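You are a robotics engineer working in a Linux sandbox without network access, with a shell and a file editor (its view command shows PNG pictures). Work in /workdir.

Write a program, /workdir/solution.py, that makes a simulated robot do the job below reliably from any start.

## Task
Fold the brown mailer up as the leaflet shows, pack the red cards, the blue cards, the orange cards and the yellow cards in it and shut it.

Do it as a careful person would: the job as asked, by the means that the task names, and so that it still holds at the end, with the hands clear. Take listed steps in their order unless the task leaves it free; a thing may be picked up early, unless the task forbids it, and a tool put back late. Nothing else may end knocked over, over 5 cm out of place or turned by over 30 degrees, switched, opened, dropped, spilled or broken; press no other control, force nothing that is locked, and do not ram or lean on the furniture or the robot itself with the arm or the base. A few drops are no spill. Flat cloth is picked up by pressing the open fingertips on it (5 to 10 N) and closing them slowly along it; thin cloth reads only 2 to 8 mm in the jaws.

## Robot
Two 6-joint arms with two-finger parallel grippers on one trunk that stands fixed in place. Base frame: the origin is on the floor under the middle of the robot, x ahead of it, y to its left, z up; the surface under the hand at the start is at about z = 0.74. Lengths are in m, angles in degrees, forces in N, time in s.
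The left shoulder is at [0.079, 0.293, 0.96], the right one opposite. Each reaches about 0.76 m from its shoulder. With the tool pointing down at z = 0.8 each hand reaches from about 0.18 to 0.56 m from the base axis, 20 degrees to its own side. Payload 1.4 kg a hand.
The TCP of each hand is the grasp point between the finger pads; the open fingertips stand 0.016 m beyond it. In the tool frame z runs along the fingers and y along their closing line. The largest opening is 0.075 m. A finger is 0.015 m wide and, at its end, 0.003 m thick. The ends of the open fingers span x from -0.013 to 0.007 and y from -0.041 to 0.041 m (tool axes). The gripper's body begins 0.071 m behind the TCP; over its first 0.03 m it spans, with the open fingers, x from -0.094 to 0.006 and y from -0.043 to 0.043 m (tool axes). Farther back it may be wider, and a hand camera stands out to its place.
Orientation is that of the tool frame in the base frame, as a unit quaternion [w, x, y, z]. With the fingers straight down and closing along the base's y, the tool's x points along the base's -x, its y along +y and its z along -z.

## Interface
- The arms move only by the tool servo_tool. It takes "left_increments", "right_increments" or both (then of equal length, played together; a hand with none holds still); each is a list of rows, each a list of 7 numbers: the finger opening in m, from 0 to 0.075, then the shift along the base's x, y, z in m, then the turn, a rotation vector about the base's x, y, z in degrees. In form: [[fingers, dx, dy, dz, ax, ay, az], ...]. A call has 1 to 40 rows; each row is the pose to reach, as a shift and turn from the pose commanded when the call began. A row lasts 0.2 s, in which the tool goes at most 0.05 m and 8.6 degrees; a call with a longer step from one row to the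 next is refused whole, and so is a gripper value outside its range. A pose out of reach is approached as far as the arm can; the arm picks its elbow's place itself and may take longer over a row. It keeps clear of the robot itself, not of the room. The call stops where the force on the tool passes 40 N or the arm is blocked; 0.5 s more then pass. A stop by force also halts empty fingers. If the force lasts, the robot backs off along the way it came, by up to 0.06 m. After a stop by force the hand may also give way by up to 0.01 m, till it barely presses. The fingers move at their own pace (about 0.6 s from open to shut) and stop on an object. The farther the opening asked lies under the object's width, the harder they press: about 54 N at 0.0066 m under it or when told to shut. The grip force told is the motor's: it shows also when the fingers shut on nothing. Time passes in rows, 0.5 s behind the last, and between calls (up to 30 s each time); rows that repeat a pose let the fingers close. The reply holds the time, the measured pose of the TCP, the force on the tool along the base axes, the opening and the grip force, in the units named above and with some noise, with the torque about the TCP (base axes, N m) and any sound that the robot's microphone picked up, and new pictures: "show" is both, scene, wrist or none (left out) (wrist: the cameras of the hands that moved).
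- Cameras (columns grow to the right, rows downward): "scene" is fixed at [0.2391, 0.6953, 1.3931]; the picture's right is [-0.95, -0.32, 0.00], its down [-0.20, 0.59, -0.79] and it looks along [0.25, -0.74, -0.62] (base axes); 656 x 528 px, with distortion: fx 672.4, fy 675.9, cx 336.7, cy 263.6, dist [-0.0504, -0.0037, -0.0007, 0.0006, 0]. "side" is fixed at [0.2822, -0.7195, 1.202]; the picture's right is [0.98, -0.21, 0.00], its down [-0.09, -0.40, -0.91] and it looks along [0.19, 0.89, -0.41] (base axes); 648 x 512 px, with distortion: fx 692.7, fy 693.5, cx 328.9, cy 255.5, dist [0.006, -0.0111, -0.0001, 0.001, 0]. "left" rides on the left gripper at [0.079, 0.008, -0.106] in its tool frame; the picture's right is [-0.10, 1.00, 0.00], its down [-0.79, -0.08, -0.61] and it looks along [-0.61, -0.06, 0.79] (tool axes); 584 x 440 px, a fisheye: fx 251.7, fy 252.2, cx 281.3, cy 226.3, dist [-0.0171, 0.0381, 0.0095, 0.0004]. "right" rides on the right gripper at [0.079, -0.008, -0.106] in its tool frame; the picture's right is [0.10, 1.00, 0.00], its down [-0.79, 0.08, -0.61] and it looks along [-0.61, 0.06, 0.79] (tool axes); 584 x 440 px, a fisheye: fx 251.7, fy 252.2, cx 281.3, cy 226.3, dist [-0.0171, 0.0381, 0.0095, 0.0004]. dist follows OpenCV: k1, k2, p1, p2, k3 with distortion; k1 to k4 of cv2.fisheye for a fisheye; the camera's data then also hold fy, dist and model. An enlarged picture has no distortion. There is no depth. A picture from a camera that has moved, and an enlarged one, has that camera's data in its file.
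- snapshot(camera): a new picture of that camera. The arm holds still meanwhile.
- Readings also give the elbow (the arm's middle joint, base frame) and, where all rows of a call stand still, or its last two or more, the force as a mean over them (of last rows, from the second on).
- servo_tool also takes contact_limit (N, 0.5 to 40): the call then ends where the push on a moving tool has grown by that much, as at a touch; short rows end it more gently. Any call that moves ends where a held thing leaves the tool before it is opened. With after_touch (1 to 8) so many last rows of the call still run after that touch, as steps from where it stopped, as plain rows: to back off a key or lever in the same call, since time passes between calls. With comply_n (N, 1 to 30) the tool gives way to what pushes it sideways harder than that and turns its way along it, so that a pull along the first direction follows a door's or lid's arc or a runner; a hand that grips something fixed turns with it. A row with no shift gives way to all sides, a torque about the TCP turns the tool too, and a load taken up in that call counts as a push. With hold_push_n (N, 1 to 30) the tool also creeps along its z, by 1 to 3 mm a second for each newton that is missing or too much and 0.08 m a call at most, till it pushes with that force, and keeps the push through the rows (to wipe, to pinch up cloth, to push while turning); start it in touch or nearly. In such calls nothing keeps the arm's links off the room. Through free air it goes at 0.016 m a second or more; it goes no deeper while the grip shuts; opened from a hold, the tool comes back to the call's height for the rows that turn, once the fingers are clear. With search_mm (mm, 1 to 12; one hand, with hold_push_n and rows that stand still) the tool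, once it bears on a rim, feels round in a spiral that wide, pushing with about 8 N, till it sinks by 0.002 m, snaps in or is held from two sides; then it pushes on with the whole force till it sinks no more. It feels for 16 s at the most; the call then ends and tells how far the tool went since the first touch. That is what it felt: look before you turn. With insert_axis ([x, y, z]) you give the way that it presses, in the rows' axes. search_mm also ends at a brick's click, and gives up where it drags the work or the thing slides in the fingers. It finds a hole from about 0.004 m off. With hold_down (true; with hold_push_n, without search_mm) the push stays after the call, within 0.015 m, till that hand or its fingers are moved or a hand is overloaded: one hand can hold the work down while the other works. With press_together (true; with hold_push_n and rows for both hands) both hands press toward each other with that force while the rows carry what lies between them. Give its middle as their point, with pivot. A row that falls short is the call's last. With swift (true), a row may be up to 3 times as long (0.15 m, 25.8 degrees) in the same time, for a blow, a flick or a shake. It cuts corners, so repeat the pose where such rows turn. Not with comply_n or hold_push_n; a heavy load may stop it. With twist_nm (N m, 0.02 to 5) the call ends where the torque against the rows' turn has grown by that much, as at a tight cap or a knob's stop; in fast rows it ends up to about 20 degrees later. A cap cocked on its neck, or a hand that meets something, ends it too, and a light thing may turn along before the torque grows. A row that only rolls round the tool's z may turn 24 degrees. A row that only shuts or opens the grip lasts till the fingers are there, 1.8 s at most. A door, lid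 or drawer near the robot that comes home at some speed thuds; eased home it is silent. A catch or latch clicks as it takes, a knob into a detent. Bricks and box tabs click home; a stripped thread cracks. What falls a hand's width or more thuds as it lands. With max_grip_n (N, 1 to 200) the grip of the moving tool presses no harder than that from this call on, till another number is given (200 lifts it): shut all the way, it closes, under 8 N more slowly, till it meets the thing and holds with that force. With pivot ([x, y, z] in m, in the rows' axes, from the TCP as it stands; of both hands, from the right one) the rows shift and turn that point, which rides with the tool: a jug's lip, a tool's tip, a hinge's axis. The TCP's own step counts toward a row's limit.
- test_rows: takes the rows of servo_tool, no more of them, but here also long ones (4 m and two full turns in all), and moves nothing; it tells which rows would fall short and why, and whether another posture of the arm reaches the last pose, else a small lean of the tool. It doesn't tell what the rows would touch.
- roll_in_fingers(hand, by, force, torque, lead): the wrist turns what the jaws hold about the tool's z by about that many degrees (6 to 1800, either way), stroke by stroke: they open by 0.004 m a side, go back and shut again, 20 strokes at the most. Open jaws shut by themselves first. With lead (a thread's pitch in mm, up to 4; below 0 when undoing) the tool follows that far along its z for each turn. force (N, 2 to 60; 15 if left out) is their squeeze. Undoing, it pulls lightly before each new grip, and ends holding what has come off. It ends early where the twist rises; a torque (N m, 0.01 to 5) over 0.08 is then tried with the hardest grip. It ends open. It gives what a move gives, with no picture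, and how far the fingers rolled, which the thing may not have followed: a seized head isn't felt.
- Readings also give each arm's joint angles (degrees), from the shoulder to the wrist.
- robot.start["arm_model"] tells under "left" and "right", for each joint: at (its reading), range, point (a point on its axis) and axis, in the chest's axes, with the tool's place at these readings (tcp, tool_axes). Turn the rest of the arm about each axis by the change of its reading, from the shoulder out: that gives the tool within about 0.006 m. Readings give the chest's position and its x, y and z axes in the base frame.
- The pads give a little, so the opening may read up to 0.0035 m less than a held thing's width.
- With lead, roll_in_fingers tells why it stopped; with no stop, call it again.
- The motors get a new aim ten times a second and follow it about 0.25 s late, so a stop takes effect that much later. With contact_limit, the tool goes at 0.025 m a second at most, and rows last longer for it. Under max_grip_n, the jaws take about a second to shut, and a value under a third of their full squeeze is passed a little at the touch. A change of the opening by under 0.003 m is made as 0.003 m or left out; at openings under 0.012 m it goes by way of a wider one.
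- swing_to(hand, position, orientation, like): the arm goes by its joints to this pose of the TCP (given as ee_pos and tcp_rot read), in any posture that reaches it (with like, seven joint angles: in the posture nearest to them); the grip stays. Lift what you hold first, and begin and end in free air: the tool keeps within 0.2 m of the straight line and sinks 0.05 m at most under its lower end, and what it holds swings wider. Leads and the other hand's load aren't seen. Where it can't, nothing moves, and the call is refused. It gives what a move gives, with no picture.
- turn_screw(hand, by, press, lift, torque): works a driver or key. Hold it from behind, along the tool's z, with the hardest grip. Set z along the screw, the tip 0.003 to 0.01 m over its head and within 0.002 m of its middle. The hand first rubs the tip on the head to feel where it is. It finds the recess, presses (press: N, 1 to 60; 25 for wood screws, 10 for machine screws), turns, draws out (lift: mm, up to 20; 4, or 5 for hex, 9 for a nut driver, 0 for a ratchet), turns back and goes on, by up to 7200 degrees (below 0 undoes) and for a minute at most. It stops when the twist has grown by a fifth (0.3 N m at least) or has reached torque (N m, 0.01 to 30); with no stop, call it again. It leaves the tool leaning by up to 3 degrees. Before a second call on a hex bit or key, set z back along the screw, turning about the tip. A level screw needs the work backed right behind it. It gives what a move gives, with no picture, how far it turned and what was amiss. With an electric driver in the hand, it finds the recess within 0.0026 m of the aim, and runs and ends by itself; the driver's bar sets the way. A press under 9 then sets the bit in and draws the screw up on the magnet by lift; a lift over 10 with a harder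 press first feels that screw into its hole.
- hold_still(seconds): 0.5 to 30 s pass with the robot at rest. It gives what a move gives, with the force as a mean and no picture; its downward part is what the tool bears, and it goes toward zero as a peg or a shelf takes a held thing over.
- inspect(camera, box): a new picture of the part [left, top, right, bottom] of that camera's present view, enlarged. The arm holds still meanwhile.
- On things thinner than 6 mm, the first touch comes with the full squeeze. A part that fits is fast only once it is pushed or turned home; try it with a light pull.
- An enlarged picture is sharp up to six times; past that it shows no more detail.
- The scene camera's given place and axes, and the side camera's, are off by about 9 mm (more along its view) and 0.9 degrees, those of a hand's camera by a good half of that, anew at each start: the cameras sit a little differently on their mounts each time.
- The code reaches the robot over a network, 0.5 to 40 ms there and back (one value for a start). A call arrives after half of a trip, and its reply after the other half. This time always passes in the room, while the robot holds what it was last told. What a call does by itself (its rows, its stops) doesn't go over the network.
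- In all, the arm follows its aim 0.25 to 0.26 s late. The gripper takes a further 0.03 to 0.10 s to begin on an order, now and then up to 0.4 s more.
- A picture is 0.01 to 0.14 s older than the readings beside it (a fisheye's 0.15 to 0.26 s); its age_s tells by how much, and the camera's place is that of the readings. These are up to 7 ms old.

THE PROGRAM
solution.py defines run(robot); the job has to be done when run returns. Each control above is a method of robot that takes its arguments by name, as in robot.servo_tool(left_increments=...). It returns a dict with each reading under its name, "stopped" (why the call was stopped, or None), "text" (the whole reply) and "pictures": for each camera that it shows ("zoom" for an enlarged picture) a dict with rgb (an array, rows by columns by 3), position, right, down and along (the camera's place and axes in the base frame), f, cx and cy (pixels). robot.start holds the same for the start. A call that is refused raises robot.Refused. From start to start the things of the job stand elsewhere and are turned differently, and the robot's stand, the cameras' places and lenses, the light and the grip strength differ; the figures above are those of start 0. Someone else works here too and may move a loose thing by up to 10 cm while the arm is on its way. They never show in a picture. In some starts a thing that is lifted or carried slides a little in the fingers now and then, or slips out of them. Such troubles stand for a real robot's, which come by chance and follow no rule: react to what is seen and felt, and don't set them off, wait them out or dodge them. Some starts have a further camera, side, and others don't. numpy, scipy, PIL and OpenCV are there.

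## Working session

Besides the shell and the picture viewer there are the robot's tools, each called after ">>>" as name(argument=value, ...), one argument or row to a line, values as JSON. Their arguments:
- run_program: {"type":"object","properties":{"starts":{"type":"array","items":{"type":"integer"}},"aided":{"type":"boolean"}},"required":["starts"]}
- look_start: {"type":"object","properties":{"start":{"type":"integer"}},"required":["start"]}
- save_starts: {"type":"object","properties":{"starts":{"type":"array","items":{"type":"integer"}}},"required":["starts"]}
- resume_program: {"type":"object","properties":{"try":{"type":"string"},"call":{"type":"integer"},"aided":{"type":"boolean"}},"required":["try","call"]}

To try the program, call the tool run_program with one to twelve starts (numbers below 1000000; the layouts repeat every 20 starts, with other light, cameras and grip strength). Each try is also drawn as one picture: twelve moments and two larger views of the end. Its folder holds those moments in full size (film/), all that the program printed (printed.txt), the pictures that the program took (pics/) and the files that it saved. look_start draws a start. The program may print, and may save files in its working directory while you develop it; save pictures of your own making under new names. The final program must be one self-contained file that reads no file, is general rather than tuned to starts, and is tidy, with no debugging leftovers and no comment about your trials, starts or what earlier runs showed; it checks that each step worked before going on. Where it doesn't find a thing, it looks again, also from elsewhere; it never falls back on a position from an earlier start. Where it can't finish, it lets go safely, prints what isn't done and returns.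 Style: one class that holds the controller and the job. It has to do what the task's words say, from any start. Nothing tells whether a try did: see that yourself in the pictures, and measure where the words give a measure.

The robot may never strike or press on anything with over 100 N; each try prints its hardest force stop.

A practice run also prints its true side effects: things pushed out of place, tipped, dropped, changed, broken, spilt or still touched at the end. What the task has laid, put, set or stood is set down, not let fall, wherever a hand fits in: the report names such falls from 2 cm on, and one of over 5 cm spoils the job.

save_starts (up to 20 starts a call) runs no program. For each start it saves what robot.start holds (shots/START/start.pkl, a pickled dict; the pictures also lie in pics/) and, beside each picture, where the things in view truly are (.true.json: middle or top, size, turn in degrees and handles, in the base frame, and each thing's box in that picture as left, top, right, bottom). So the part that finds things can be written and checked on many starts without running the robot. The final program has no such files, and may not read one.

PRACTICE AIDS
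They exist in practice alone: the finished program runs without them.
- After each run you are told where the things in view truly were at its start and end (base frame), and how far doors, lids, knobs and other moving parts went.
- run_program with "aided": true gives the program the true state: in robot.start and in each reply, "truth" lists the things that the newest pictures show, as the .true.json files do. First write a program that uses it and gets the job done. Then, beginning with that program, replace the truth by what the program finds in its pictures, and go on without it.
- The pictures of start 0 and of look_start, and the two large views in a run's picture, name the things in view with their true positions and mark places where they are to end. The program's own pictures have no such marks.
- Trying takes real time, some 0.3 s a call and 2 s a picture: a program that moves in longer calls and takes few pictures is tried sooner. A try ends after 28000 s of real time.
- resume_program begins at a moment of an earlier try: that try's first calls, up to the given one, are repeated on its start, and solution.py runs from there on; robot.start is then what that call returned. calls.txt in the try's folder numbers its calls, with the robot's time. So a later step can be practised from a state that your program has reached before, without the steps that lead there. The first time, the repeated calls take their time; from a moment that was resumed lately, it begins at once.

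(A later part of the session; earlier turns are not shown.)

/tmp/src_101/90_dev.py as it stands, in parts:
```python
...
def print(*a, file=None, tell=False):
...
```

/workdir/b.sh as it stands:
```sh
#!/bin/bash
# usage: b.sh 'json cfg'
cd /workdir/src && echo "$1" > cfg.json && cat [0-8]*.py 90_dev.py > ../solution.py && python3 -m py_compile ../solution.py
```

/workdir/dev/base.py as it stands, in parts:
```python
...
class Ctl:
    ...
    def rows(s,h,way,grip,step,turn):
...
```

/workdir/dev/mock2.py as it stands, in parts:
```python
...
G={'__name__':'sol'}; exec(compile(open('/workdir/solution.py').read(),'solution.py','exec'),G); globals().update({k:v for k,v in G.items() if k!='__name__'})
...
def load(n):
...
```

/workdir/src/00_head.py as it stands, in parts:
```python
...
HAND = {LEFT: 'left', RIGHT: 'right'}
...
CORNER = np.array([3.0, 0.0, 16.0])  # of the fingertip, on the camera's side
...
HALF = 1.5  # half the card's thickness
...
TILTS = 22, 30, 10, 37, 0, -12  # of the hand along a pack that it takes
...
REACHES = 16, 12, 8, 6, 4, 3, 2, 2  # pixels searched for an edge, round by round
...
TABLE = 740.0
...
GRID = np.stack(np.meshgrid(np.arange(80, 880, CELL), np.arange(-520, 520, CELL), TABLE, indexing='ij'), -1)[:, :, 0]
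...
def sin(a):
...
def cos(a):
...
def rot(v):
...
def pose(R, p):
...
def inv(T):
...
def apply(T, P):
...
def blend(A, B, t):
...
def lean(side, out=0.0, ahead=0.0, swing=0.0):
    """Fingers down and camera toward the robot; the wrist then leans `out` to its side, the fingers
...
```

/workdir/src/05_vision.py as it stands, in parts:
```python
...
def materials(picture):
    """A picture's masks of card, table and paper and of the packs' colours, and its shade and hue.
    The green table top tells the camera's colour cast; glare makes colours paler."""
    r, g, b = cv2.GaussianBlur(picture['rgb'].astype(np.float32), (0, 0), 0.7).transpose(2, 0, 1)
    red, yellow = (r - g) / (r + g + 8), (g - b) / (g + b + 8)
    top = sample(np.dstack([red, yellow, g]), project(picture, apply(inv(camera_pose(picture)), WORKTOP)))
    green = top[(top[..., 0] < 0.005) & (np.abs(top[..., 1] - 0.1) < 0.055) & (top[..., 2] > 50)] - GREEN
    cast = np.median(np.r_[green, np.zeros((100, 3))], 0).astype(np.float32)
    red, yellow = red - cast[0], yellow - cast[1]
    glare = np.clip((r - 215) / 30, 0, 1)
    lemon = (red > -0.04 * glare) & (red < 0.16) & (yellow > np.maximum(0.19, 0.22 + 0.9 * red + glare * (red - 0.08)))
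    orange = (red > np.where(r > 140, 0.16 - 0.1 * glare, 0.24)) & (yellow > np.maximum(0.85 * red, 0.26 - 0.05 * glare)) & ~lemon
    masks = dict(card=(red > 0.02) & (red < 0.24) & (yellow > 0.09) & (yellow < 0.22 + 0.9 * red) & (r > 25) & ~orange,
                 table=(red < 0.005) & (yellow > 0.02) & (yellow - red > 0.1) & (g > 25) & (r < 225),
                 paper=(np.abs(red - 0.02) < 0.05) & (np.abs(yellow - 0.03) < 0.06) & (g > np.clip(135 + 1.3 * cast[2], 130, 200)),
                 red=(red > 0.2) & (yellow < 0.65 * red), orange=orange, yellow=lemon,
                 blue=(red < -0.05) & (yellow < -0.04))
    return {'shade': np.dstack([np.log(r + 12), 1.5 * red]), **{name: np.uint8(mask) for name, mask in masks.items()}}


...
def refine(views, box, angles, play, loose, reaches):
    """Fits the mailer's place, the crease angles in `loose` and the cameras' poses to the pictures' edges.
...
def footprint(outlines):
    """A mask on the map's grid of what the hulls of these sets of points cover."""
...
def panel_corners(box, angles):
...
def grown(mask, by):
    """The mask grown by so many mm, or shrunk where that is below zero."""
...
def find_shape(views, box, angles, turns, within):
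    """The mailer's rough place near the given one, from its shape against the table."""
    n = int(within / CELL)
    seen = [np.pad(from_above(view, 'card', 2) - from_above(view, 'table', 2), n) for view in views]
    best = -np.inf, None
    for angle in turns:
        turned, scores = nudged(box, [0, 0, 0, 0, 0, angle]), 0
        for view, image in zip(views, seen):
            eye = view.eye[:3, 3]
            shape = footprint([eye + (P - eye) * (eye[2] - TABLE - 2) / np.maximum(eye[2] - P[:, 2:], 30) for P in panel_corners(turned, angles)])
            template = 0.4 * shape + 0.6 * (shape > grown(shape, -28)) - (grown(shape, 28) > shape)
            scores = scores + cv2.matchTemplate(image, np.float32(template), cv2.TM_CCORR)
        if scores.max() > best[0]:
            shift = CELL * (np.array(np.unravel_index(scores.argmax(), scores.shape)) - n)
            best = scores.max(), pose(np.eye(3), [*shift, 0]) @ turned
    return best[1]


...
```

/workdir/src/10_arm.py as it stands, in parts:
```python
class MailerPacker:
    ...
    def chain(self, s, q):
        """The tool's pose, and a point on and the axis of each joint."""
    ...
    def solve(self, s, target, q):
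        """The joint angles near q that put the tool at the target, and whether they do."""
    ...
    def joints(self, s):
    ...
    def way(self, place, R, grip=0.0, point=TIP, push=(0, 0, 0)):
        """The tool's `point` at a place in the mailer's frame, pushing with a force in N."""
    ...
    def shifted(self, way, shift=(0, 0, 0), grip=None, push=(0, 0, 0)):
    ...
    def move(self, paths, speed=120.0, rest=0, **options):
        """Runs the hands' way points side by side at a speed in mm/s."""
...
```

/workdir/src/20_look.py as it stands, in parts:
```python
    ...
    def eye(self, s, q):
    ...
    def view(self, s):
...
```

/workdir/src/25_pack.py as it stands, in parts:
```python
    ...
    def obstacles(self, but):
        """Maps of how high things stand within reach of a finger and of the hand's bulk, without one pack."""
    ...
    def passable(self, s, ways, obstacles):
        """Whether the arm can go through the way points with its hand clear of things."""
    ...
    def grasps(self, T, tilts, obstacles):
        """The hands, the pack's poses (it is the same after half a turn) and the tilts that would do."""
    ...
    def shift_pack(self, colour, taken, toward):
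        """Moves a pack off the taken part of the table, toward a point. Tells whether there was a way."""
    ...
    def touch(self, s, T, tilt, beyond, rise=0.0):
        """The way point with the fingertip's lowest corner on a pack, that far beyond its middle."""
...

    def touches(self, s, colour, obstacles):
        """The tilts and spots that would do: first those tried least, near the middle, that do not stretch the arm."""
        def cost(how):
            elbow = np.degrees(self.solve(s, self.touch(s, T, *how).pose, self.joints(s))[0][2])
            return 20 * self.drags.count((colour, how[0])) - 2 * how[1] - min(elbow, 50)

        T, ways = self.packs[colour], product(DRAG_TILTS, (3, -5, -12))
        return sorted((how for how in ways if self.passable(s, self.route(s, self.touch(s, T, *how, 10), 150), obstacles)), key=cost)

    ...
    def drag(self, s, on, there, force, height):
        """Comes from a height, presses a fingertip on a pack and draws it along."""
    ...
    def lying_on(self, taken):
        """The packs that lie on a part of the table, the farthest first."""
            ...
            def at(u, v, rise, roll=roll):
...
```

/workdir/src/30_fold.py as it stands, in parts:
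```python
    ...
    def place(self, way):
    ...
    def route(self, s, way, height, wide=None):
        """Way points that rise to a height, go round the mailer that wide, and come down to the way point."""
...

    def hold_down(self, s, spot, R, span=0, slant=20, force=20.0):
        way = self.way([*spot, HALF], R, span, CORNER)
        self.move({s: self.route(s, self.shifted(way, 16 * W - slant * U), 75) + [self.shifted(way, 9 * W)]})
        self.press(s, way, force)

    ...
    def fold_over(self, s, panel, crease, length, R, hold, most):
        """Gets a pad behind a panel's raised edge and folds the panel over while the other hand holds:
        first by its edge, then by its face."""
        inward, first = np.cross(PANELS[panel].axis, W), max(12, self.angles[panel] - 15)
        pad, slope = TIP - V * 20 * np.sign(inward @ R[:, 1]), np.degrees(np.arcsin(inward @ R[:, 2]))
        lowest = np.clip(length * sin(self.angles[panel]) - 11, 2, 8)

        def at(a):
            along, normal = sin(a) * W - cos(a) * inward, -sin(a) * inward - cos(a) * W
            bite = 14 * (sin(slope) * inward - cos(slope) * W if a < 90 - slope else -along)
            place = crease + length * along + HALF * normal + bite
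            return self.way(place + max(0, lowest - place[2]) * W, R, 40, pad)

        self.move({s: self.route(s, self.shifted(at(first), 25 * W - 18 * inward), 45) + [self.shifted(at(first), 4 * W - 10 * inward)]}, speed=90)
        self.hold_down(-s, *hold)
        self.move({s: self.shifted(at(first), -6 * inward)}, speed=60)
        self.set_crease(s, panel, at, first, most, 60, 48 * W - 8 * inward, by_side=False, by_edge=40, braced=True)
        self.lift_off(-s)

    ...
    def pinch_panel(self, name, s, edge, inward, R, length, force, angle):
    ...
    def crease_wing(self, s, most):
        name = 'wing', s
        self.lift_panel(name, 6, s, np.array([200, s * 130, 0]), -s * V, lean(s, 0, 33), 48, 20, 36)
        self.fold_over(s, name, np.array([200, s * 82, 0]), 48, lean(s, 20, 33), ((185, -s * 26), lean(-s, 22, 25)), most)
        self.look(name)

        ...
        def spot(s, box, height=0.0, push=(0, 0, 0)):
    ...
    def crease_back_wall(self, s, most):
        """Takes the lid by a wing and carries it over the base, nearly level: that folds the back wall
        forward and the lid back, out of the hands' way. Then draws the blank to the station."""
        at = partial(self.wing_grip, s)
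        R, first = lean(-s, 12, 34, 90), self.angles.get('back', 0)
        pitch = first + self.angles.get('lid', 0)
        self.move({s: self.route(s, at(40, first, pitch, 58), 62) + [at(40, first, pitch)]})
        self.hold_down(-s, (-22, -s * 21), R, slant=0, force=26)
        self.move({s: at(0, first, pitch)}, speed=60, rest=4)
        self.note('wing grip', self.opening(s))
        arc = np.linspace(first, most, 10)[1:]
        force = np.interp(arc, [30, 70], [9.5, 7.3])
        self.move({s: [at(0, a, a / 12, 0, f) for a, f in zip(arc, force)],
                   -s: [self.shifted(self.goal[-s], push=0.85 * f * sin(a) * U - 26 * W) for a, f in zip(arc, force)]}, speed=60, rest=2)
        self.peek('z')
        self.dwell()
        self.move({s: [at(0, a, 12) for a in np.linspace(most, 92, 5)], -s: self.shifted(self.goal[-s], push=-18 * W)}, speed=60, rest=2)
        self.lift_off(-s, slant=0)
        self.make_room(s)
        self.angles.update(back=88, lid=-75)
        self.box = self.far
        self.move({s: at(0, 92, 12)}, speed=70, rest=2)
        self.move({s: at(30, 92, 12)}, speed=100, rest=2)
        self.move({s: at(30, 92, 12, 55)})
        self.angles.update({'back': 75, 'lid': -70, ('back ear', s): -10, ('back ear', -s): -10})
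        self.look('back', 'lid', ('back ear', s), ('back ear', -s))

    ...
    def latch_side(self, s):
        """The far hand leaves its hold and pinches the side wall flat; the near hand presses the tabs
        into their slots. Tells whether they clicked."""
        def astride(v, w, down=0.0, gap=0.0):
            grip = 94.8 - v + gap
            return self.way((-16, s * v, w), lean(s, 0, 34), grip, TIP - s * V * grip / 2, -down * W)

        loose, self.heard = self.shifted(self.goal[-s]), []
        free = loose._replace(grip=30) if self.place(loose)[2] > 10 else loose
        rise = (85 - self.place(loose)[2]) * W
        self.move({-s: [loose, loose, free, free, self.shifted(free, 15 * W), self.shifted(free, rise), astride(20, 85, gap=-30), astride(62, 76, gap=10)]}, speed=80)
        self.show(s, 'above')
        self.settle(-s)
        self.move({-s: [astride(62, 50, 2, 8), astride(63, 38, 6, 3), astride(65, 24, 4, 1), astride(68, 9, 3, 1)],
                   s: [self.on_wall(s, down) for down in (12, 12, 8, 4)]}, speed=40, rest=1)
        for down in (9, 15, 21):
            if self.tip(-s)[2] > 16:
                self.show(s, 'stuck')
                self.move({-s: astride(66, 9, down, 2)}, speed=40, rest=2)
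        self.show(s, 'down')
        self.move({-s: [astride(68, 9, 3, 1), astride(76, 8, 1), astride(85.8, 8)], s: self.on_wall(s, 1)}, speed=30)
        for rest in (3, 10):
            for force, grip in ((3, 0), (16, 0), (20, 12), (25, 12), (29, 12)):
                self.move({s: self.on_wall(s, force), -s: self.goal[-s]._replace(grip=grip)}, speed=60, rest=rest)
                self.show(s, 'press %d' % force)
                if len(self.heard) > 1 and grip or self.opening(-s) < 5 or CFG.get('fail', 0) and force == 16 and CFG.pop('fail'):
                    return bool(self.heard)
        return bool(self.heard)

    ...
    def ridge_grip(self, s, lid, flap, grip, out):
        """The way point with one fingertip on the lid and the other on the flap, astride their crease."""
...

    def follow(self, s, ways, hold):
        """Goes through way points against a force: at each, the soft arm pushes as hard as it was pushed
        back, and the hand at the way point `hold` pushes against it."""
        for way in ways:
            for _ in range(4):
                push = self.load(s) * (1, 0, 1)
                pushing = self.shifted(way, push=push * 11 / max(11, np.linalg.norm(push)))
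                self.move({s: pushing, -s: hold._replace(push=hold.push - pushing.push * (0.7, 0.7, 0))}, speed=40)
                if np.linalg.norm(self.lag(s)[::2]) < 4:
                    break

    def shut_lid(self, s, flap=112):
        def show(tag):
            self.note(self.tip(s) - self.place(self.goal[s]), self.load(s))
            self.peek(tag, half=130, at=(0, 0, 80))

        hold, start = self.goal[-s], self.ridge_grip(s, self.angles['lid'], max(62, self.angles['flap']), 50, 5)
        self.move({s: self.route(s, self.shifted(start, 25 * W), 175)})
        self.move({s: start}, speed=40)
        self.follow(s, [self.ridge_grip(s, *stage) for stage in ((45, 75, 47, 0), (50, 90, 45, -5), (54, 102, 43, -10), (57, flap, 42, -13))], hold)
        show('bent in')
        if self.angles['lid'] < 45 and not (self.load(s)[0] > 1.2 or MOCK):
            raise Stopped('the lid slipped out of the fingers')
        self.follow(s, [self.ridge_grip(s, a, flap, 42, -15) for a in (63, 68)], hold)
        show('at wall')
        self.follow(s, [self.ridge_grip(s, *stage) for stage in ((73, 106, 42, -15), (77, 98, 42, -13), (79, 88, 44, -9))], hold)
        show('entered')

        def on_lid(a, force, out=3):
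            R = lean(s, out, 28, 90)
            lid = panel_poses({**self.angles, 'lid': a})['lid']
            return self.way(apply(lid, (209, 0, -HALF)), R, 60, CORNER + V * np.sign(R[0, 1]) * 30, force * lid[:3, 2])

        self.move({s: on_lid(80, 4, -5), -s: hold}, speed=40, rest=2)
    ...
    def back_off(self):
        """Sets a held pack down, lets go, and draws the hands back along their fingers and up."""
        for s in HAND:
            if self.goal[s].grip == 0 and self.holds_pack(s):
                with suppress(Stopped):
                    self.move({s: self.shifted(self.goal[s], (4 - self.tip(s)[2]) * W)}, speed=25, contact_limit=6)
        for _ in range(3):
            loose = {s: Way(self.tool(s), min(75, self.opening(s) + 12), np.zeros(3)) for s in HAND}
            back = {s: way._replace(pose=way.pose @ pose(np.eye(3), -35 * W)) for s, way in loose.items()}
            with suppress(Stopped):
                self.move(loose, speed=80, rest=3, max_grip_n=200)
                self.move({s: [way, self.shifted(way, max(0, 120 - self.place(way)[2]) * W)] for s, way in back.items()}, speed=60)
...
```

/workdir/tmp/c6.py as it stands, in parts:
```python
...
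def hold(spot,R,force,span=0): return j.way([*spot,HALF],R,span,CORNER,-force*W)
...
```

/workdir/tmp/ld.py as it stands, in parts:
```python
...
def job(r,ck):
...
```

```bash
cd /workdir && grep -n "AMP" -B6 -A2 dev/mock2.py | cut -c1-260 | head -24; cat > tmp/t1.py <<'P'
import sys; sys.path.insert(0,'/workdir/tmp')
from ld import *
j=job('102_103','walls'); s=-1
for ahead,v in((20,40),(20,20),(28,40),(12,40)):
  print('ahead',ahead,'v',v)
  for y in(-52,-10,30,80):
    j.box=pose(np.eye(3),[395,y,741.5]); q=j.joints(s); out=[]
    for a in(0,5,10,15,22):
        w=j.way((-92,s*v,2+a),rot(np.cross(W,U)*np.radians(a))@lean(s,0,ahead,90)); q,ok=j.solve(s,w.pose,q); T,P,A=j.chain(s,q)
        J=np.c_[np.cross(A,T[:3,3]-P)/1000,A]; out.append('%.0f'%np.linalg.norm(np.linalg.inv(J)[:3]*[1,1,1,.3,.3,.3],2))
    print('  ',y,out,np.degrees(q).round())
P
python3 tmp/t1.py; grep -l 'STOPS' runs/{09[4-9],10*}_*/log.txt | while read f; do echo -n "${f:5:12} "; grep -m1 -E '^#.*look' -A0 $f >/dev/null; python3 - "$f" <<'P'
import sys,re,pickle
f=sys.argv[1]; ns=[int(l.split()[1]) for l in open(f) if l.startswith('STOPS')]
try:
    h=open(f.replace('log.txt','moves.pkl'),'rb')
    while 1:
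        m=pickle.load(h)
        if m[0] in ns: print('/'.join(m[1][-4:-1]),m[6][:2,3].round(),end='; ')
except Exception: print()
P
done
```

```text
75-        N=len(next(iter(R.values())))
76-        for i in range(N):
77-            m.t+=0.2
78-            for s,rows in R.items():
79-                r=rows[i]; m.g[s]=r[0]; m.cmd[s]=pose(rot(np.radians(r[4:]))@T0[s][:3,:3],T0[s][:3,3]+1000*np.array(r[1:4])); qc,ok=m.k.solve(s,m.cmd[s],m.q[s]); m.q[s]=np.clip(m.q[s],qc-JOINT_LAG,qc+JOINT_LAG); m.T[s]=m.k.chain(s,m.q[s])[0]; lim=m.k.arm[s]
80-                mg[2]-=13; am=amp(m.k,s,m.q[s])
81:                if am>9: note('AMP '+HAND[s],-am,('%d/%d'%(i,N),'j5' if abs(np.sin(m.q[s][4]))<.5 else 'j3'))
82-                if not ok or mg.min()<5: note('ik '+HAND[s],mg.min() if ok else -99,('%d/%d'%(i,N),'j%d'%(mg.argmin()+1)))
83-            c={s:spheres(m.k,s,m.q[s],1000*m.g[s]) for s in HAND}
ahead 20 v 40
   -52 ['5', '6', '6', '6', '6'] [ 31.  37. 106.  45.  62. -58.]
   -10 ['6', '6', '6', '6', '6'] [ 36.  40. 100.  45.  61. -52.]
   30 ['6', '6', '6', '6', '7'] [ 40.  44.  93.  46.  61. -46.]
   80 ['6', '6', '7', '7', '8'] [ 45.  50.  82.  49.  61. -41.]
ahead 20 v 20
   -52 ['5', '6', '6', '6', '6'] [ 33.  38. 104.  45.  61. -55.]
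   -10 ['6', '6', '6', '6', '7'] [ 38.  42.  97.  45.  61. -49.]
   30 ['6', '6', '6', '7', '7'] [ 42.  46.  89.  47.  61. -44.]
   80 ['6', '7', '7', '8', '8'] [ 47.  53.  76.  50.  61. -39.]
ahead 28 v 40
   -52 ['5', '5', '6', '6', '6'] [ 27.  35. 112.  39.  55. -59.]
   -10 ['5', '6', '6', '6', '6'] [ 33.  37. 107.  37.  55. -52.]
   30 ['6', '6', '6', '6', '6'] [ 38.  40. 101.  37.  55. -46.]
   80 ['6', '6', '6', '7', '7'] [ 43.  45.  92.  37.  55. -40.]
ahead 12 v 40
   -52 ['6', '6', '6', '6', '6'] [ 34.  40. 100.  51.  68. -56.]
   -10 ['6', '6', '6', '6', '7'] [ 39.  44.  93.  53.  67. -51.]
   30 ['6', '6', '7', '7', '8'] [ 43.  49.  84.  55.  66. -46.]
   80 ['7', '7', '7', '8', '9'] [ 48.  56.  70.  60.  66. -41.]
098_start54/ shift_pack/drag_pack/drag [414. -11.]; 
098_start58/ shift_pack/drag_pack/drag [ 344. -147.]; 
100_start77/ insist/attempt/slide [290.  83.]; 
100_start78/ attempt/crease_flap/set_crease [284. -58.]; 
100_start97/ insist/attempt/slide [377.  71.]; 
102_start103 <lambda>/pinch_panel/pinch_up [384. -50.]; 
```

```bash
cd /workdir && python3 tmp/sm.py 102 | sed -E 's/<WARN moved [^>]*> //g; s/ <still.*side2=[0-9]*//; s/settle\([^)]*\) //g' | cut -c1-260; python3 - <<'P'
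import cv2,numpy as np,glob
T=[]
for d in sorted(glob.glob('runs/101_start*'))+sorted(glob.glob('runs/102_start*')):
    fs=sorted(glob.glob(d+'/pics/*_right.png'),key=lambda f:int(f.split('/')[-1].split('_')[0]))
    im=cv2.imread(fs[-1])[60:300,190:470]; im=cv2.resize(im,(210,180)); cv2.putText(im,d[5:].replace('start',''),(3,14),0,.5,(255,255,255)); T.append(im)
cv2.imwrite('tmp/m1.png',np.vstack([np.hstack(T[i:i+6]) for i in range(0,24,6)]))
P
```

```text
101:| Pr . Pb op0.0 . Pb . Po . Py . |packed=653| lid4 lid4 lid25 lid91 |end=727|
103:| Pr . Pb . Po . Py . |packed=611| lid4 lid5 lid30 lid89 |end=687|
107:| Pr . Pb . Po . Py . |packed=601| lid6 lid6 lid30 lid89 |end=677|
112:| drag:r . drag:o . drag:r .. drag:r . Pr . Pb . Po . drag:y . Py . |packed=684| lid4 lid4 lid32 lid92 |end=759|
113: <still -41.6> <still -33.0> <still -34.9> <still -34.1> <SETBACK 210 j.survey(j.calibrate()) the flat blank is not to be seen>
114:| Pr . Pb . Po . drag:y . Py . |packed=667| lid6 lid6 lid26 lid89 |end=744|
115:| Pr . Pb . Po . drag:y . Py . |packed=669| lid3 lid3 lid35 lid90 |end=751|
116:| Pr . Pb . drag:o . Po . Py . |packed=641| lid7 lid6 lid26 lid89 |end=720|
117:| Pr . drag:b . Pb . shift:o Po . Po . drag:y . Py op73.5 . Py . |packed=657| lid7 lid7 lid29 lid91 |end=735|
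118:| drag:o . drag:r . Pr . Pb . Po . drag:y . Py . |packed=738| lid5 lid5 lid33 lid89 |end=818| {x7}
119:| Pr . Pb . drag:o . Po . Py . |packed=656| lid4 lid4 lid26 lid91 |end=733|
121:| Pr op0.0 . drag:r . Pr . Pb . Po . Py . |packed=632| lid4 lid4 lid31 lid89 |end=710|
```

View /workdir/tmp/m1.png

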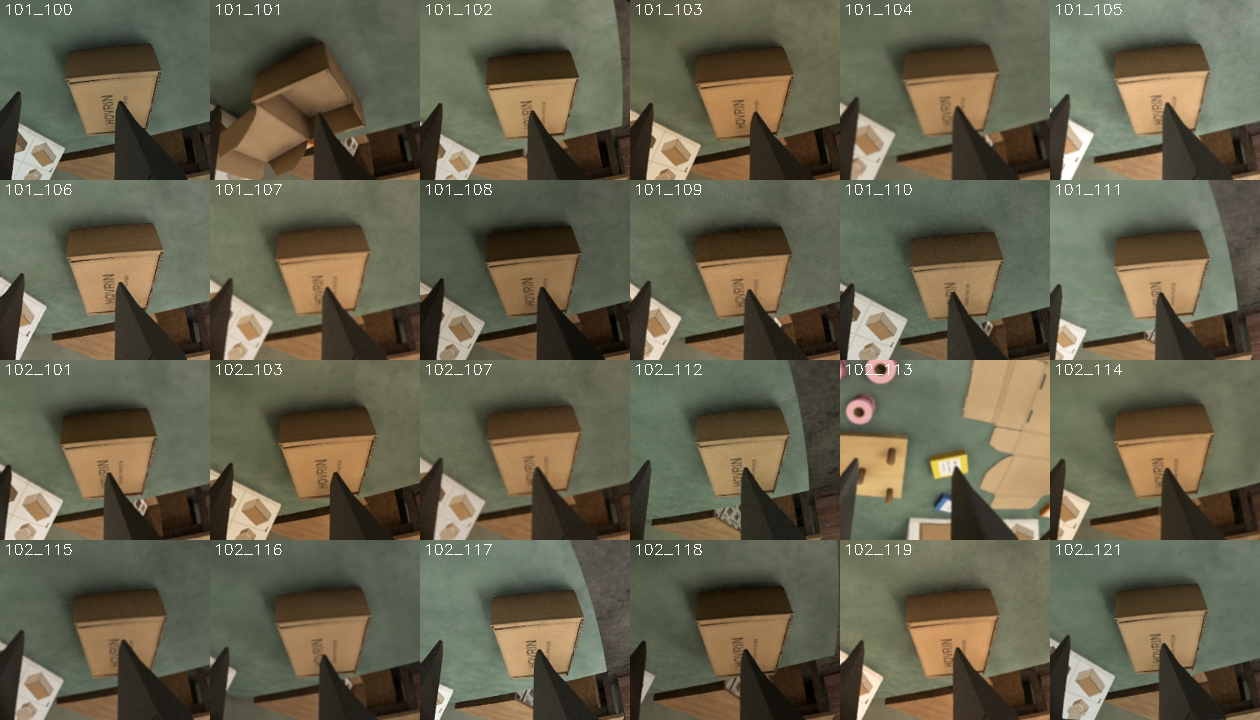

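```bash
cd /workdir; python3 strip.py; awk 'length>130{print FILENAME":"FNR": "length": "$0}' solution.py | cut -c13-; python3 tmp/lint.py solution.py; ./full.sh mock; (timeout 3000 python3 tmp/plan.py 0,1,2,3,4,5,6,7,8,9 1 7 > tmp/p1.txt 2>&1 &) ; (timeout 3000 python3 tmp/plan.py 10,11,12,13,14,15,16,17,18,19 1 7 > tmp/p2.txt 2>&1 &); sleep 8
```

```text
1682 lines
208: 141:         near = np.flatnonzero((own != i) & (t > 0) & (hit[:, :2] > panel.outline.min(0)).all(1) & (hit[:, :2] < panel.outline.max(0)).all(1))
261: 131:                  paper=(np.abs(red - 0.02) < 0.05) & (np.abs(yellow - 0.03) < 0.06) & (g > np.clip(135 + 1.3 * cast[2], 130, 200)),
379: 146:             shape = footprint([eye + (P - eye) * (eye[2] - TABLE - 2) / np.maximum(eye[2] - P[:, 2:], 30) for P in panel_corners(turned, angles)])
610: 149:             self.move({s: self.goal[s]._replace(push=self.goal[s].push + 0.14 * np.clip(lag, -15, 15)) for s, lag in lags.items()}, speed=30, rest=1)
753: 135:         other = grown(grown((green < 2) & ~loose & (GRID[..., 0] > GRID[self.table][:, 0].min() + 20), -8), 8) & grown(self.table, -10)
786: 138:         box, angles, views = refine(views, box, angles, (3, 3, 1), {name: 3.0 for name in angles if name not in self.locked}, REACHES[3:])
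858: 131:         zones = (200, 468, -228, 228), (360, 420, -262, 262), (200, 515, -158, 158), (200, x + 325, -155, 0), (200, 800, -120, 120)
956: 133:         return sorted((how for how in ways if self.passable(s, self.route(s, self.touch(s, T, *how, 10), 150), obstacles)), key=cost)
974: 144:                 if stays_flat and self.passable(s, self.route(s, self.touch(s, T, *how, 10), 150) + [self.touch(s, goal, *how, 10)], obstacles):
989: 131:             self.drag(s, self.touch(s, self.packs[colour], *how), self.touch(s, goal, *how), 5, 0 if how[0] == plan[0][0] else 150)
1015: 133:         return any(self.shift_pack(colour, taken, self.packs[colour][:2, 3]) for colour in self.lying_on(taken) if colour not in but)
1022: 136:             movable = (self.packs[colour] for colour in crowding if any(self.grasps(self.packs[colour], TILTS, self.obstacles(colour))))
1105: 139:         self.move({s: [self.shifted(here, 18 * W - slant * U), above, self.shifted(above, max(0, 130 - s * self.place(here)[1]) * s * V)]})
1178: 138:         self.move({s: self.goal[s]._replace(push=0.75 * self.goal[s].push), -s: hold._replace(push=(hold.push + self.goal[-s].push) / 2)})
1196: 147:         self.move({s: self.route(s, self.shifted(at(first), 25 * W - 18 * inward), 45) + [self.shifted(at(first), 4 * W - 10 * inward)]}, speed=90)
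1222: 145:         self.insist(lambda: self.angles.get(name, 0) > least, lambda _: self.pinch_panel(name, *pinch), 'a panel does not come off the table', 5)
1239: 145:         self.fold_over(s, 'front', np.array([-64, s * 22, 0]), 57.7, lean(s, -18, 38, 90), ((23, -s * 30), lean(-s, -2, 36, 90), 0, 0, 25), most)
1261: 135:         self.move({s: [spot(s, blend(self.box, target, t), 0, drag[s]) for t in np.linspace(0, 1, 5)] for s in HAND}, speed=60, rest=1)
1277: 182:         way = self.way(apply(lid, (148, s * (82 + 15 * cos(self.angles['wing', s])), 19.5 + rise)), lid[:3, :3] @ lean(s), grip, np.zeros(3), force * (cos(back) * W - sin(back) * U))
1314: 137:                    -s: [self.shifted(self.goal[-s], push=0.85 * f * sin(a) * U - 26 * W) for a, f in zip(arc, force)]}, speed=60, rest=2)
1316: 137:         self.move({s: [at(0, a, 12) for a in np.linspace(most, 92, 5)], -s: self.shifted(self.goal[-s], push=-18 * W)}, speed=60, rest=2)
1412: 166:         self.move({-s: [loose, loose, free, free, self.shifted(free, 15 * W), self.shifted(free, rise), astride(20, 85, gap=-30), astride(62, 76, gap=10)]}, speed=80)
1476: 140:         self.move({-s: [held, free, free, self.shifted(free, 26 * W - 24 * U), self.shifted(free, 34 * W - 24 * U - 60 * s * V)]}, speed=80)
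1513: 148:         self.follow(s, [self.ridge_grip(s, *stage) for stage in ((45, 75, 47, 0), (50, 90, 45, -5), (54, 102, 43, -10), (57, flap, 42, -13))], hold)
1559: 131:                 self.move({s: [way, self.shifted(way, max(0, 120 - self.place(way)[2]) * W)] for s, way in back.items()}, speed=60)
attrs not in init set()
long lines [(208, 141), (261, 131), (379, 146), (610, 149), (753, 135), (786, 138), (858, 131), (956, 133), (974, 144), (989, 131), (1015, 133), (1022, 136), (1105, 139), (1178, 138), (1196, 147), (1222, 145), (1239, 145), (1261, 135), (1277, 182), (1314, 137), (1316, 137), (1412, 166), (1476, 140), (1513, 148), (1559, 131)]
```

```bash
cd /workdir && rm -rf /tmp/src_pre && cp -r src /tmp/src_pre && python3 - <<'P'
import sys; sys.path.insert(0,'tmp'); from ed import *
sub('V',"        near = np.flatnonzero((own != i) & (t > 0) & (hit[:, :2] > panel.outline.min(0)).all(1) & (hit[:, :2] < panel.outline.max(0)).all(1))",
"        within = ((hit[:, :2] > panel.outline.min(0)) & (hit[:, :2] < panel.outline.max(0))).all(1)\n        near = np.flatnonzero((own != i) & (t > 0) & within)")
sub('V',"    glare = np.clip((r - 215) / 30, 0, 1)\n","    glare, bright = np.clip((r - 215) / 30, 0, 1), g > np.clip(135 + 1.3 * cast[2], 130, 200)\n")
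sub('V'," & (g > np.clip(135 + 1.3 * cast[2], 130, 200)),"," & bright,")
sub('V',"""            eye = view.eye[:3, 3]
            shape = footprint([eye + (P - eye) * (eye[2] - TABLE - 2) / np.maximum(eye[2] - P[:, 2:], 30) for P in panel_corners(turned, angles)])""",
"""            eye, corners = view.eye[:3, 3], panel_corners(turned, angles)
            shape = footprint([eye + (P - eye) * (eye[2] - TABLE - 2) / np.maximum(eye[2] - P[:, 2:], 30) for P in corners])""")
sub('A',"            self.move({s: self.goal[s]._replace(push=self.goal[s].push + 0.14 * np.clip(lag, -15, 15)) for s, lag in lags.items()}, speed=30, rest=1)",
"""            pushes = {s: self.goal[s].push + 0.14 * np.clip(lags[s], -15, 15) for s in hands}
            self.move({s: self.goal[s]._replace(push=pushes[s]) for s in hands}, speed=30, rest=1)""")
sub('L',"        other = grown(grown((green < 2) & ~loose & (GRID[..., 0] > GRID[self.table][:, 0].min() + 20), -8), 8) & grown(self.table, -10)",
"""        hidden = (green < 2) & ~loose & (GRID[..., 0] > GRID[self.table][:, 0].min() + 20)
        other = grown(grown(hidden, -8), 8) & grown(self.table, -10)""")
sub('L',"        box, angles, views = refine(views, box, angles, (3, 3, 1), {name: 3.0 for name in angles if name not in self.locked}, REACHES[3:])",
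"""        loose = {name: 3.0 for name in angles if name not in self.locked}
        box, angles, views = refine(views, box, angles, (3, 3, 1), loose, REACHES[3:])""")
sub('P',"        zones = (200, 468, -228, 228), (360, 420, -262, 262), (200, 515, -158, 158), (200, x + 325, -155, 0), (200, 800, -120, 120)",
"""        zones = ((200, 468, -228, 228), (360, 420, -262, 262), (200, 515, -158, 158), (200, x + 325, -155, 0),
                 (200, 800, -120, 120))""")
sub('P','''    def touches(self, s, colour, obstacles):''','''    def reach_over(self, s, T, how):
        return self.route(s, self.touch(s, T, *how, 10), 150)

    def touches(self, s, colour, obstacles):''')
sub('P',"self.passable(s, self.route(s, self.touch(s, T, *how, 10), 150), obstacles)","self.passable(s, self.reach_over(s, T, how), obstacles)")
sub('P',"self.passable(s, self.route(s, self.touch(s, T, *how, 10), 150) + [","self.passable(s, self.reach_over(s, T, how) + [")
sub('P',"            self.drag(s, self.touch(s, self.packs[colour], *how), self.touch(s, goal, *how), 5, 0 if how[0] == plan[0][0] else 150)",
"""            height = 0 if how[0] == plan[0][0] else 150
            self.drag(s, self.touch(s, self.packs[colour], *how), self.touch(s, goal, *how), 5, height)""")
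sub('P',"        return any(self.shift_pack(colour, taken, self.packs[colour][:2, 3]) for colour in self.lying_on(taken) if colour not in but)",
"""        colours = [colour for colour in self.lying_on(taken) if colour not in but]
        return any(self.shift_pack(colour, taken, self.packs[colour][:2, 3]) for colour in colours)""")
sub('P',"            movable = (self.packs[colour] for colour in crowding if any(self.grasps(self.packs[colour], TILTS, self.obstacles(colour))))",
"""            movable = (self.packs[colour] for colour in crowding
                       if any(self.grasps(self.packs[colour], TILTS, self.obstacles(colour))))""")
sub('F',"        self.move({s: [self.shifted(here, 18 * W - slant * U), above, self.shifted(above, max(0, 130 - s * self.place(here)[1]) * s * V)]})",
"""        aside = self.shifted(above, max(0, 130 - s * self.place(here)[1]) * s * V)
        self.move({s: [self.shifted(here, 18 * W - slant * U), above, aside]})""")
sub('F',"        self.move({s: self.goal[s]._replace(push=0.75 * self.goal[s].push), -s: hold._replace(","        self.move({s: self.goal[s]._replace(push=0.75 * self.goal[s].push),\n                   -s: hold._replace(")
sub('F',"        self.move({s: self.route(s, self.shifted(at(first), 25 * W - 18 * inward), 45) + [self.shifted(at(first), 4 * W - 10 * inward)]}, speed=90)",
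"""        above, behind = self.shifted(at(first), 25 * W - 18 * inward), self.shifted(at(first), 4 * W - 10 * inward)
        self.move({s: self.route(s, above, 45) + [behind]}, speed=90)""")
sub('F',"lambda _: self.pinch_panel(name, *pinch), 'a panel does not","lambda _: self.pinch_panel(name, *pinch),\n                    'a panel does not")
sub('F',"        self.fold_over(s, 'front', np.array([-64, s * 22, 0]), 57.7, lean(s, -18, 38, 90), ((23, -s * 30), lean(-s, -2, 36, 90), 0, 0, 25), most)",
"""        hold = dict(spot=(23, -s * 30), R=lean(-s, -2, 36, 90), slant=0, force=25)
        self.fold_over(s, 'front', np.array([-64, s * 22, 0]), 57.7, lean(s, -18, 38, 90), hold, most)""")
sub('F',"        self.fold_over(s, name, np.array([200, s * 82, 0]), 48, lean(s, 20, 33), ((185, -s * 26), lean(-s, 22, 25)), most)",
"""        hold = dict(spot=(185, -s * 26), R=lean(-s, 22, 25))
        self.fold_over(s, name, np.array([200, s * 82, 0]), 48, lean(s, 20, 33), hold, most)""")
sub('F',"self.hold_down(-s, *hold)","self.hold_down(-s, **hold)")
sub('F',"""    def hold_down(self, s, spot, R, span=0, slant=20, force=20.0):
        way = self.way([*spot, HALF], R, span, CORNER)""","""    def hold_down(self, s, spot, R, slant=20, force=20.0):
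        way = self.way([*spot, HALF], R, 0, CORNER)""")
sub('F',"        self.move({s: [spot(s, blend(self.box, target, t), 0, drag[s]) for t in np.linspace(0, 1, 5)] for s in HAND}, speed=60, rest=1)",
"""        track = [blend(self.box, target, t) for t in np.linspace(0, 1, 5)]
        self.move({s: [spot(s, box, 0, drag[s]) for box in track] for s in HAND}, speed=60, rest=1)""")
sub('F',"        way = self.way(apply(lid, (148, s * (82 + 15 * cos(self.angles['wing', s])), 19.5 + rise)), lid[:3, :3] @ lean(s), grip, np.zeros(3), force * (cos(back) * W - sin(back) * U))",
"""        place = apply(lid, (148, s * (82 + 15 * cos(self.angles['wing', s])), 19.5 + rise))
        way = self.way(place, lid[:3, :3] @ lean(s), grip, np.zeros(3), force * (cos(back) * W - sin(back) * U))""")
sub('F',"""        force = np.interp(arc, [30, 70], [9.5, 7.3])
        self.move({s: [at(0, a, a / 12, 0, f) for a, f in zip(arc, force)],
                   -s: [self.shifted(self.goal[-s], push=0.85 * f * sin(a) * U - 26 * W) for a, f in zip(arc, force)]}, speed=60, rest=2)""",
"""        stages = list(zip(arc, np.interp(arc, [30, 70], [9.5, 7.3])))
        braced = [self.shifted(self.goal[-s], push=0.85 * force * sin(a) * U - 26 * W) for a, force in stages]
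        self.move({s: [at(0, a, a / 12, 0, force) for a, force in stages], -s: braced}, speed=60, rest=2)""")
sub('F',"        self.move({s: [at(0, a, 12) for a in np.linspace(most, 92, 5)], -s: self.shifted(","        self.move({s: [at(0, a, 12) for a in np.linspace(most, 92, 5)],\n                   -s: self.shifted(")
sub('F',"""        rise = (85 - self.place(loose)[2]) * W
        self.move({-s: [loose, loose, free, free, self.shifted(free, 15 * W), self.shifted(free, rise), astride(20, 85, gap=-30), astride(62, 76, gap=10)]}, speed=80)""",
"""        rising = [self.shifted(free, rise * W) for rise in (15, 85 - self.place(loose)[2])]
        self.move({-s: [loose, loose, free, free, *rising, astride(20, 85, gap=-30), astride(62, 76, gap=10)]}, speed=80)""")
sub('F',"        self.move({-s: [held, free, free, self.shifted(free, 26 * W - 24 * U), self.shifted(free, 34 * W - 24 * U - 60 * s * V)]}, speed=80)",
"""        above = self.shifted(free, 26 * W - 24 * U)
        self.move({-s: [held, free, free, above, self.shifted(above, 8 * W - 60 * s * V)]}, speed=80)""")
sub('F',"""    def follow(self, s, ways, hold):
        \"\"\"Goes through way points against a force: at each, the soft arm pushes as hard as it was pushed
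        back, and the hand at the way point `hold` pushes against it.\"\"\"
        for way in ways:""","""    def lead_lid(self, s, hold, *stages):
        \"\"\"Leads lid and flap through stages of their grip: at each, the soft arm pushes as hard as it was
        pushed back, and the hand at the way point `hold` pushes against it.\"\"\"
        for way in [self.ridge_grip(s, *stage) for stage in stages]:""")
sub('F',"self.follow(s, [self.ridge_grip(s, *stage) for stage in ((45, 75, 47, 0), (50, 90, 45, -5), (54, 102, 43, -10), (57, flap, 42, -13))], hold)","self.lead_lid(s, hold, (45, 75, 47, 0), (50, 90, 45, -5), (54, 102, 43, -10), (57, 112, 42, -13))")
sub('F',"self.follow(s, [self.ridge_grip(s, a, flap, 42, -15) for a in (63, 68)], hold)","self.lead_lid(s, hold, (63, 112, 42, -15), (68, 112, 42, -15))")
sub('F',"self.follow(s, [self.ridge_grip(s, *stage) for stage in ((73, 106, 42, -15), (77, 98, 42, -13), (79, 88, 44, -9))], hold)","self.lead_lid(s, hold, (73, 106, 42, -15), (77, 98, 42, -13), (79, 88, 44, -9))")
sub('F',"    def shut_lid(self, s, flap=112):\n","    def shut_lid(self, s):\n        \"\"\"Pinches the flap in, leads it down behind the front wall, and presses the lid home.\"\"\"\n")
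sub('F',"""            with suppress(Stopped):
                self.move(loose, speed=80, rest=3, max_grip_n=200)
                self.move({s: [way, self.shifted(way, max(0, 120 - self.place(way)[2]) * W)] for s, way in back.items()}, speed=60)""",
"""            up = {s: self.shifted(way, max(0, 120 - self.place(way)[2]) * W) for s, way in back.items()}
            with suppress(Stopped):
                self.move(loose, speed=80, rest=3, max_grip_n=200)
                self.move({s: [back[s], up[s]] for s in HAND}, speed=60)""")
P
grep -n "follow\|span=" src/*.py; cat strip.py; cat tmp/mockall.sh; tail -12 dev/mock2.py | cut -c1-250
```

```text
"""builds the self-contained solution.py from src/"""
import ast,glob,re,sys
s=''.join(open(f).read()+('\n' if f[-12:-10]>='00' else '') for f in sorted(glob.glob('/workdir/src/[0-8]*.py')))
for a in (' or MOCK','None if MOCK else '," or CFG.get('fail', 0) and force == 16 and CFG.pop('fail')"): s=s.replace(a,'')
drop=set(); DEV=('note','peek','log','trace','show','tell')
for n in ast.walk(ast.parse(s)):
    v=n.value if isinstance(n,ast.Expr) else None
    if isinstance(v,ast.IfExp): v=v.body
    if (isinstance(v,ast.Call) and ast.unparse(v.func) in ['self.'+d for d in DEV]+['show'] or isinstance(n,ast.FunctionDef) and n.name=='show'
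        or isinstance(n,ast.If) and re.match('MOCK|CFG',ast.unparse(n.test)) or isinstance(n,ast.Assign) and ast.unparse(n.targets[0])=='self.share'):
        drop|=set(range(n.lineno,n.end_lineno+1+isinstance(n,ast.FunctionDef)))
s='\n'.join(l for i,l in enumerate(s.split('\n'),1) if i not in drop)
s=re.sub(r'\n{3,}(?=    )','\n\n',s); s=re.sub(r'\n{4,}','\n\n\n',s).rstrip()+'\n\n\ndef run(robot):\n    MailerPacker(robot).run()\n'
assert not re.search(r'MOCK|CFG|self\.(%s)\('%'|'.join(DEV),s); compile(s,'x','exec')
open(sys.argv[1] if len(sys.argv)>1 else '/workdir/solution.py','w').write(s); print(s.count('\n'),'lines')
cd /workdir; export OMP_NUM_THREADS=1
python3 dev/mock2.py ${1:-0,1,2,3,4,5,6,7,8,9} -v > tmp/a.txt 2>&1 & python3 dev/mock2.py ${2:-10,11,12,13,14,15,16,17,18,19} -v > tmp/b.txt 2>&1; wait
python3 - <<'P'
import re,collections
T=open('/workdir/tmp/a.txt').read()+open('/workdir/tmp/b.txt').read(); G=collections.defaultdict(dict); story=[]
for l in T.split('\n'):
    if l.startswith('!!'):
        m=re.match(r"!! (\d+) call \d+ (\[.*?\]) (\{.*)",l); w=[x for x in eval(m[2]) if not x.startswith(('insist','attempt','<','crease:','bend'))]
        for k,v in eval(m[3]).items():
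            key=(' '.join(w[-2:]),k,str(v[1][1:])[:44] if 'card' not in k else ''); G[key][m[1]]=min(v[0],G[key].get(m[1],99))
    elif re.match(r'\d+$',l): story.append('\n'+l+':')
    elif l.startswith(('shift','drag')): story.append(l[0]+l.split()[1][0])
    elif l.startswith(('SETBACK','CRASH','left','Trace','  File')) or 'Error' in l: story.append('<'+l[:150]+'>')
print(' '.join(story).replace('\n','| '))
for k,v in sorted(G.items()):
    if 'park' not in k[0] or 'ik' not in k[1]: print(*k,' '.join('%s:%d'%x for x in v.items()) if len(v)<7 else '%d layouts, min %d'%(len(v),min(v.values())))
P
    st=pickle.load(open('/workdir/shots/%d/start.pkl'%n,'rb')); T={}
    for f in glob.glob('/workdir/shots/%d/pics/*.true.json'%n):
        d=json.load(open(f))
        for t in (d if isinstance(d,list) else d.get('things',d)): T[t['name']]=t
    st['truth']=list(T.values()); return st
if __name__=='__main__':
    os.chdir('/workdir/tmp'); G['CFG'].pop('resume',None); G['CFG'].pop('cal',None); G['CFG']['steps']=G['CFG'].get('before',[])+G['CFG']['steps']
    for n in (range(20) if sys.argv[1]=='all' else map(int,sys.argv[1].split(','))):
        m=Mock(load(n),n)
        with contextlib.redirect_stdout(io.StringIO()) as o: G['run'](m)
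        if '-v' in sys.argv: print(o.getvalue())
    print('dry run done: %d calls %.0f s'%(m.n,m.t))
```

```bash
cd /workdir && cat > tmp/rows.py <<'P'
"""rows.py out layouts: dumps the mock's rows (to compare two builds)"""
import sys; A=sys.argv[1:]; sys.argv=['x']; sys.path.insert(0,'/workdir/dev')
import mock2; from mock2 import *
os.chdir('/workdir/tmp'); L=[]
class M(Mock):
    def servo_tool(m,**kw): L.append(kw); return super().servo_tool(**kw)
for n in map(int,A[1].split(',')):
    with contextlib.redirect_stdout(io.StringIO()) as o, contextlib.redirect_stderr(io.StringIO()): G['run'](M(load(n),n))
    builtins.print([l for l in o.getvalue().split('\n') if l.startswith(('END','CRASH','SETB'))])
pickle.dump(L,open(A[0],'wb'))
P
cat > tmp/same.sh <<'P'
cd /workdir; ./full.sh mock; python3 tmp/rows.py /tmp/rows_new.pkl ${2:-7}; cat $1/[0-8]*.py src/90_dev.py > solution.py; python3 tmp/rows.py /tmp/rows_old.pkl ${2:-7}; ./full.sh mock
python3 -c "
import pickle,numpy as np
a,b=[pickle.load(open('/tmp/rows_%s.pkl'%k,'rb')) for k in('old','new')]; print(len(a),len(b))
print('differ',[i for i,(x,y) in enumerate(zip(a,b)) if x.keys()!=y.keys() or any(np.shape(x[k])!=np.shape(y[k]) or not np.allclose(x[k],y[k],atol=1e-4) for k in x)][:20])"
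P
timeout 570 bash tmp/same.sh /tmp/src_pre; cat tmp/p1.txt tmp/p2.txt | grep -c '^[0-9]'; grep -h 'SETB\|CRASH\|IK' tmp/p1.txt tmp/p2.txt | cut -c1-170
```

```text
['END call 569 t 931']
['END call 569 t 931']
556 556
differ []
32
```

```bash
cd /workdir && ./full.sh 0 && rm -rf /tmp/src_108 && cp -r src /tmp/src_108
```

```text
(no output)
```

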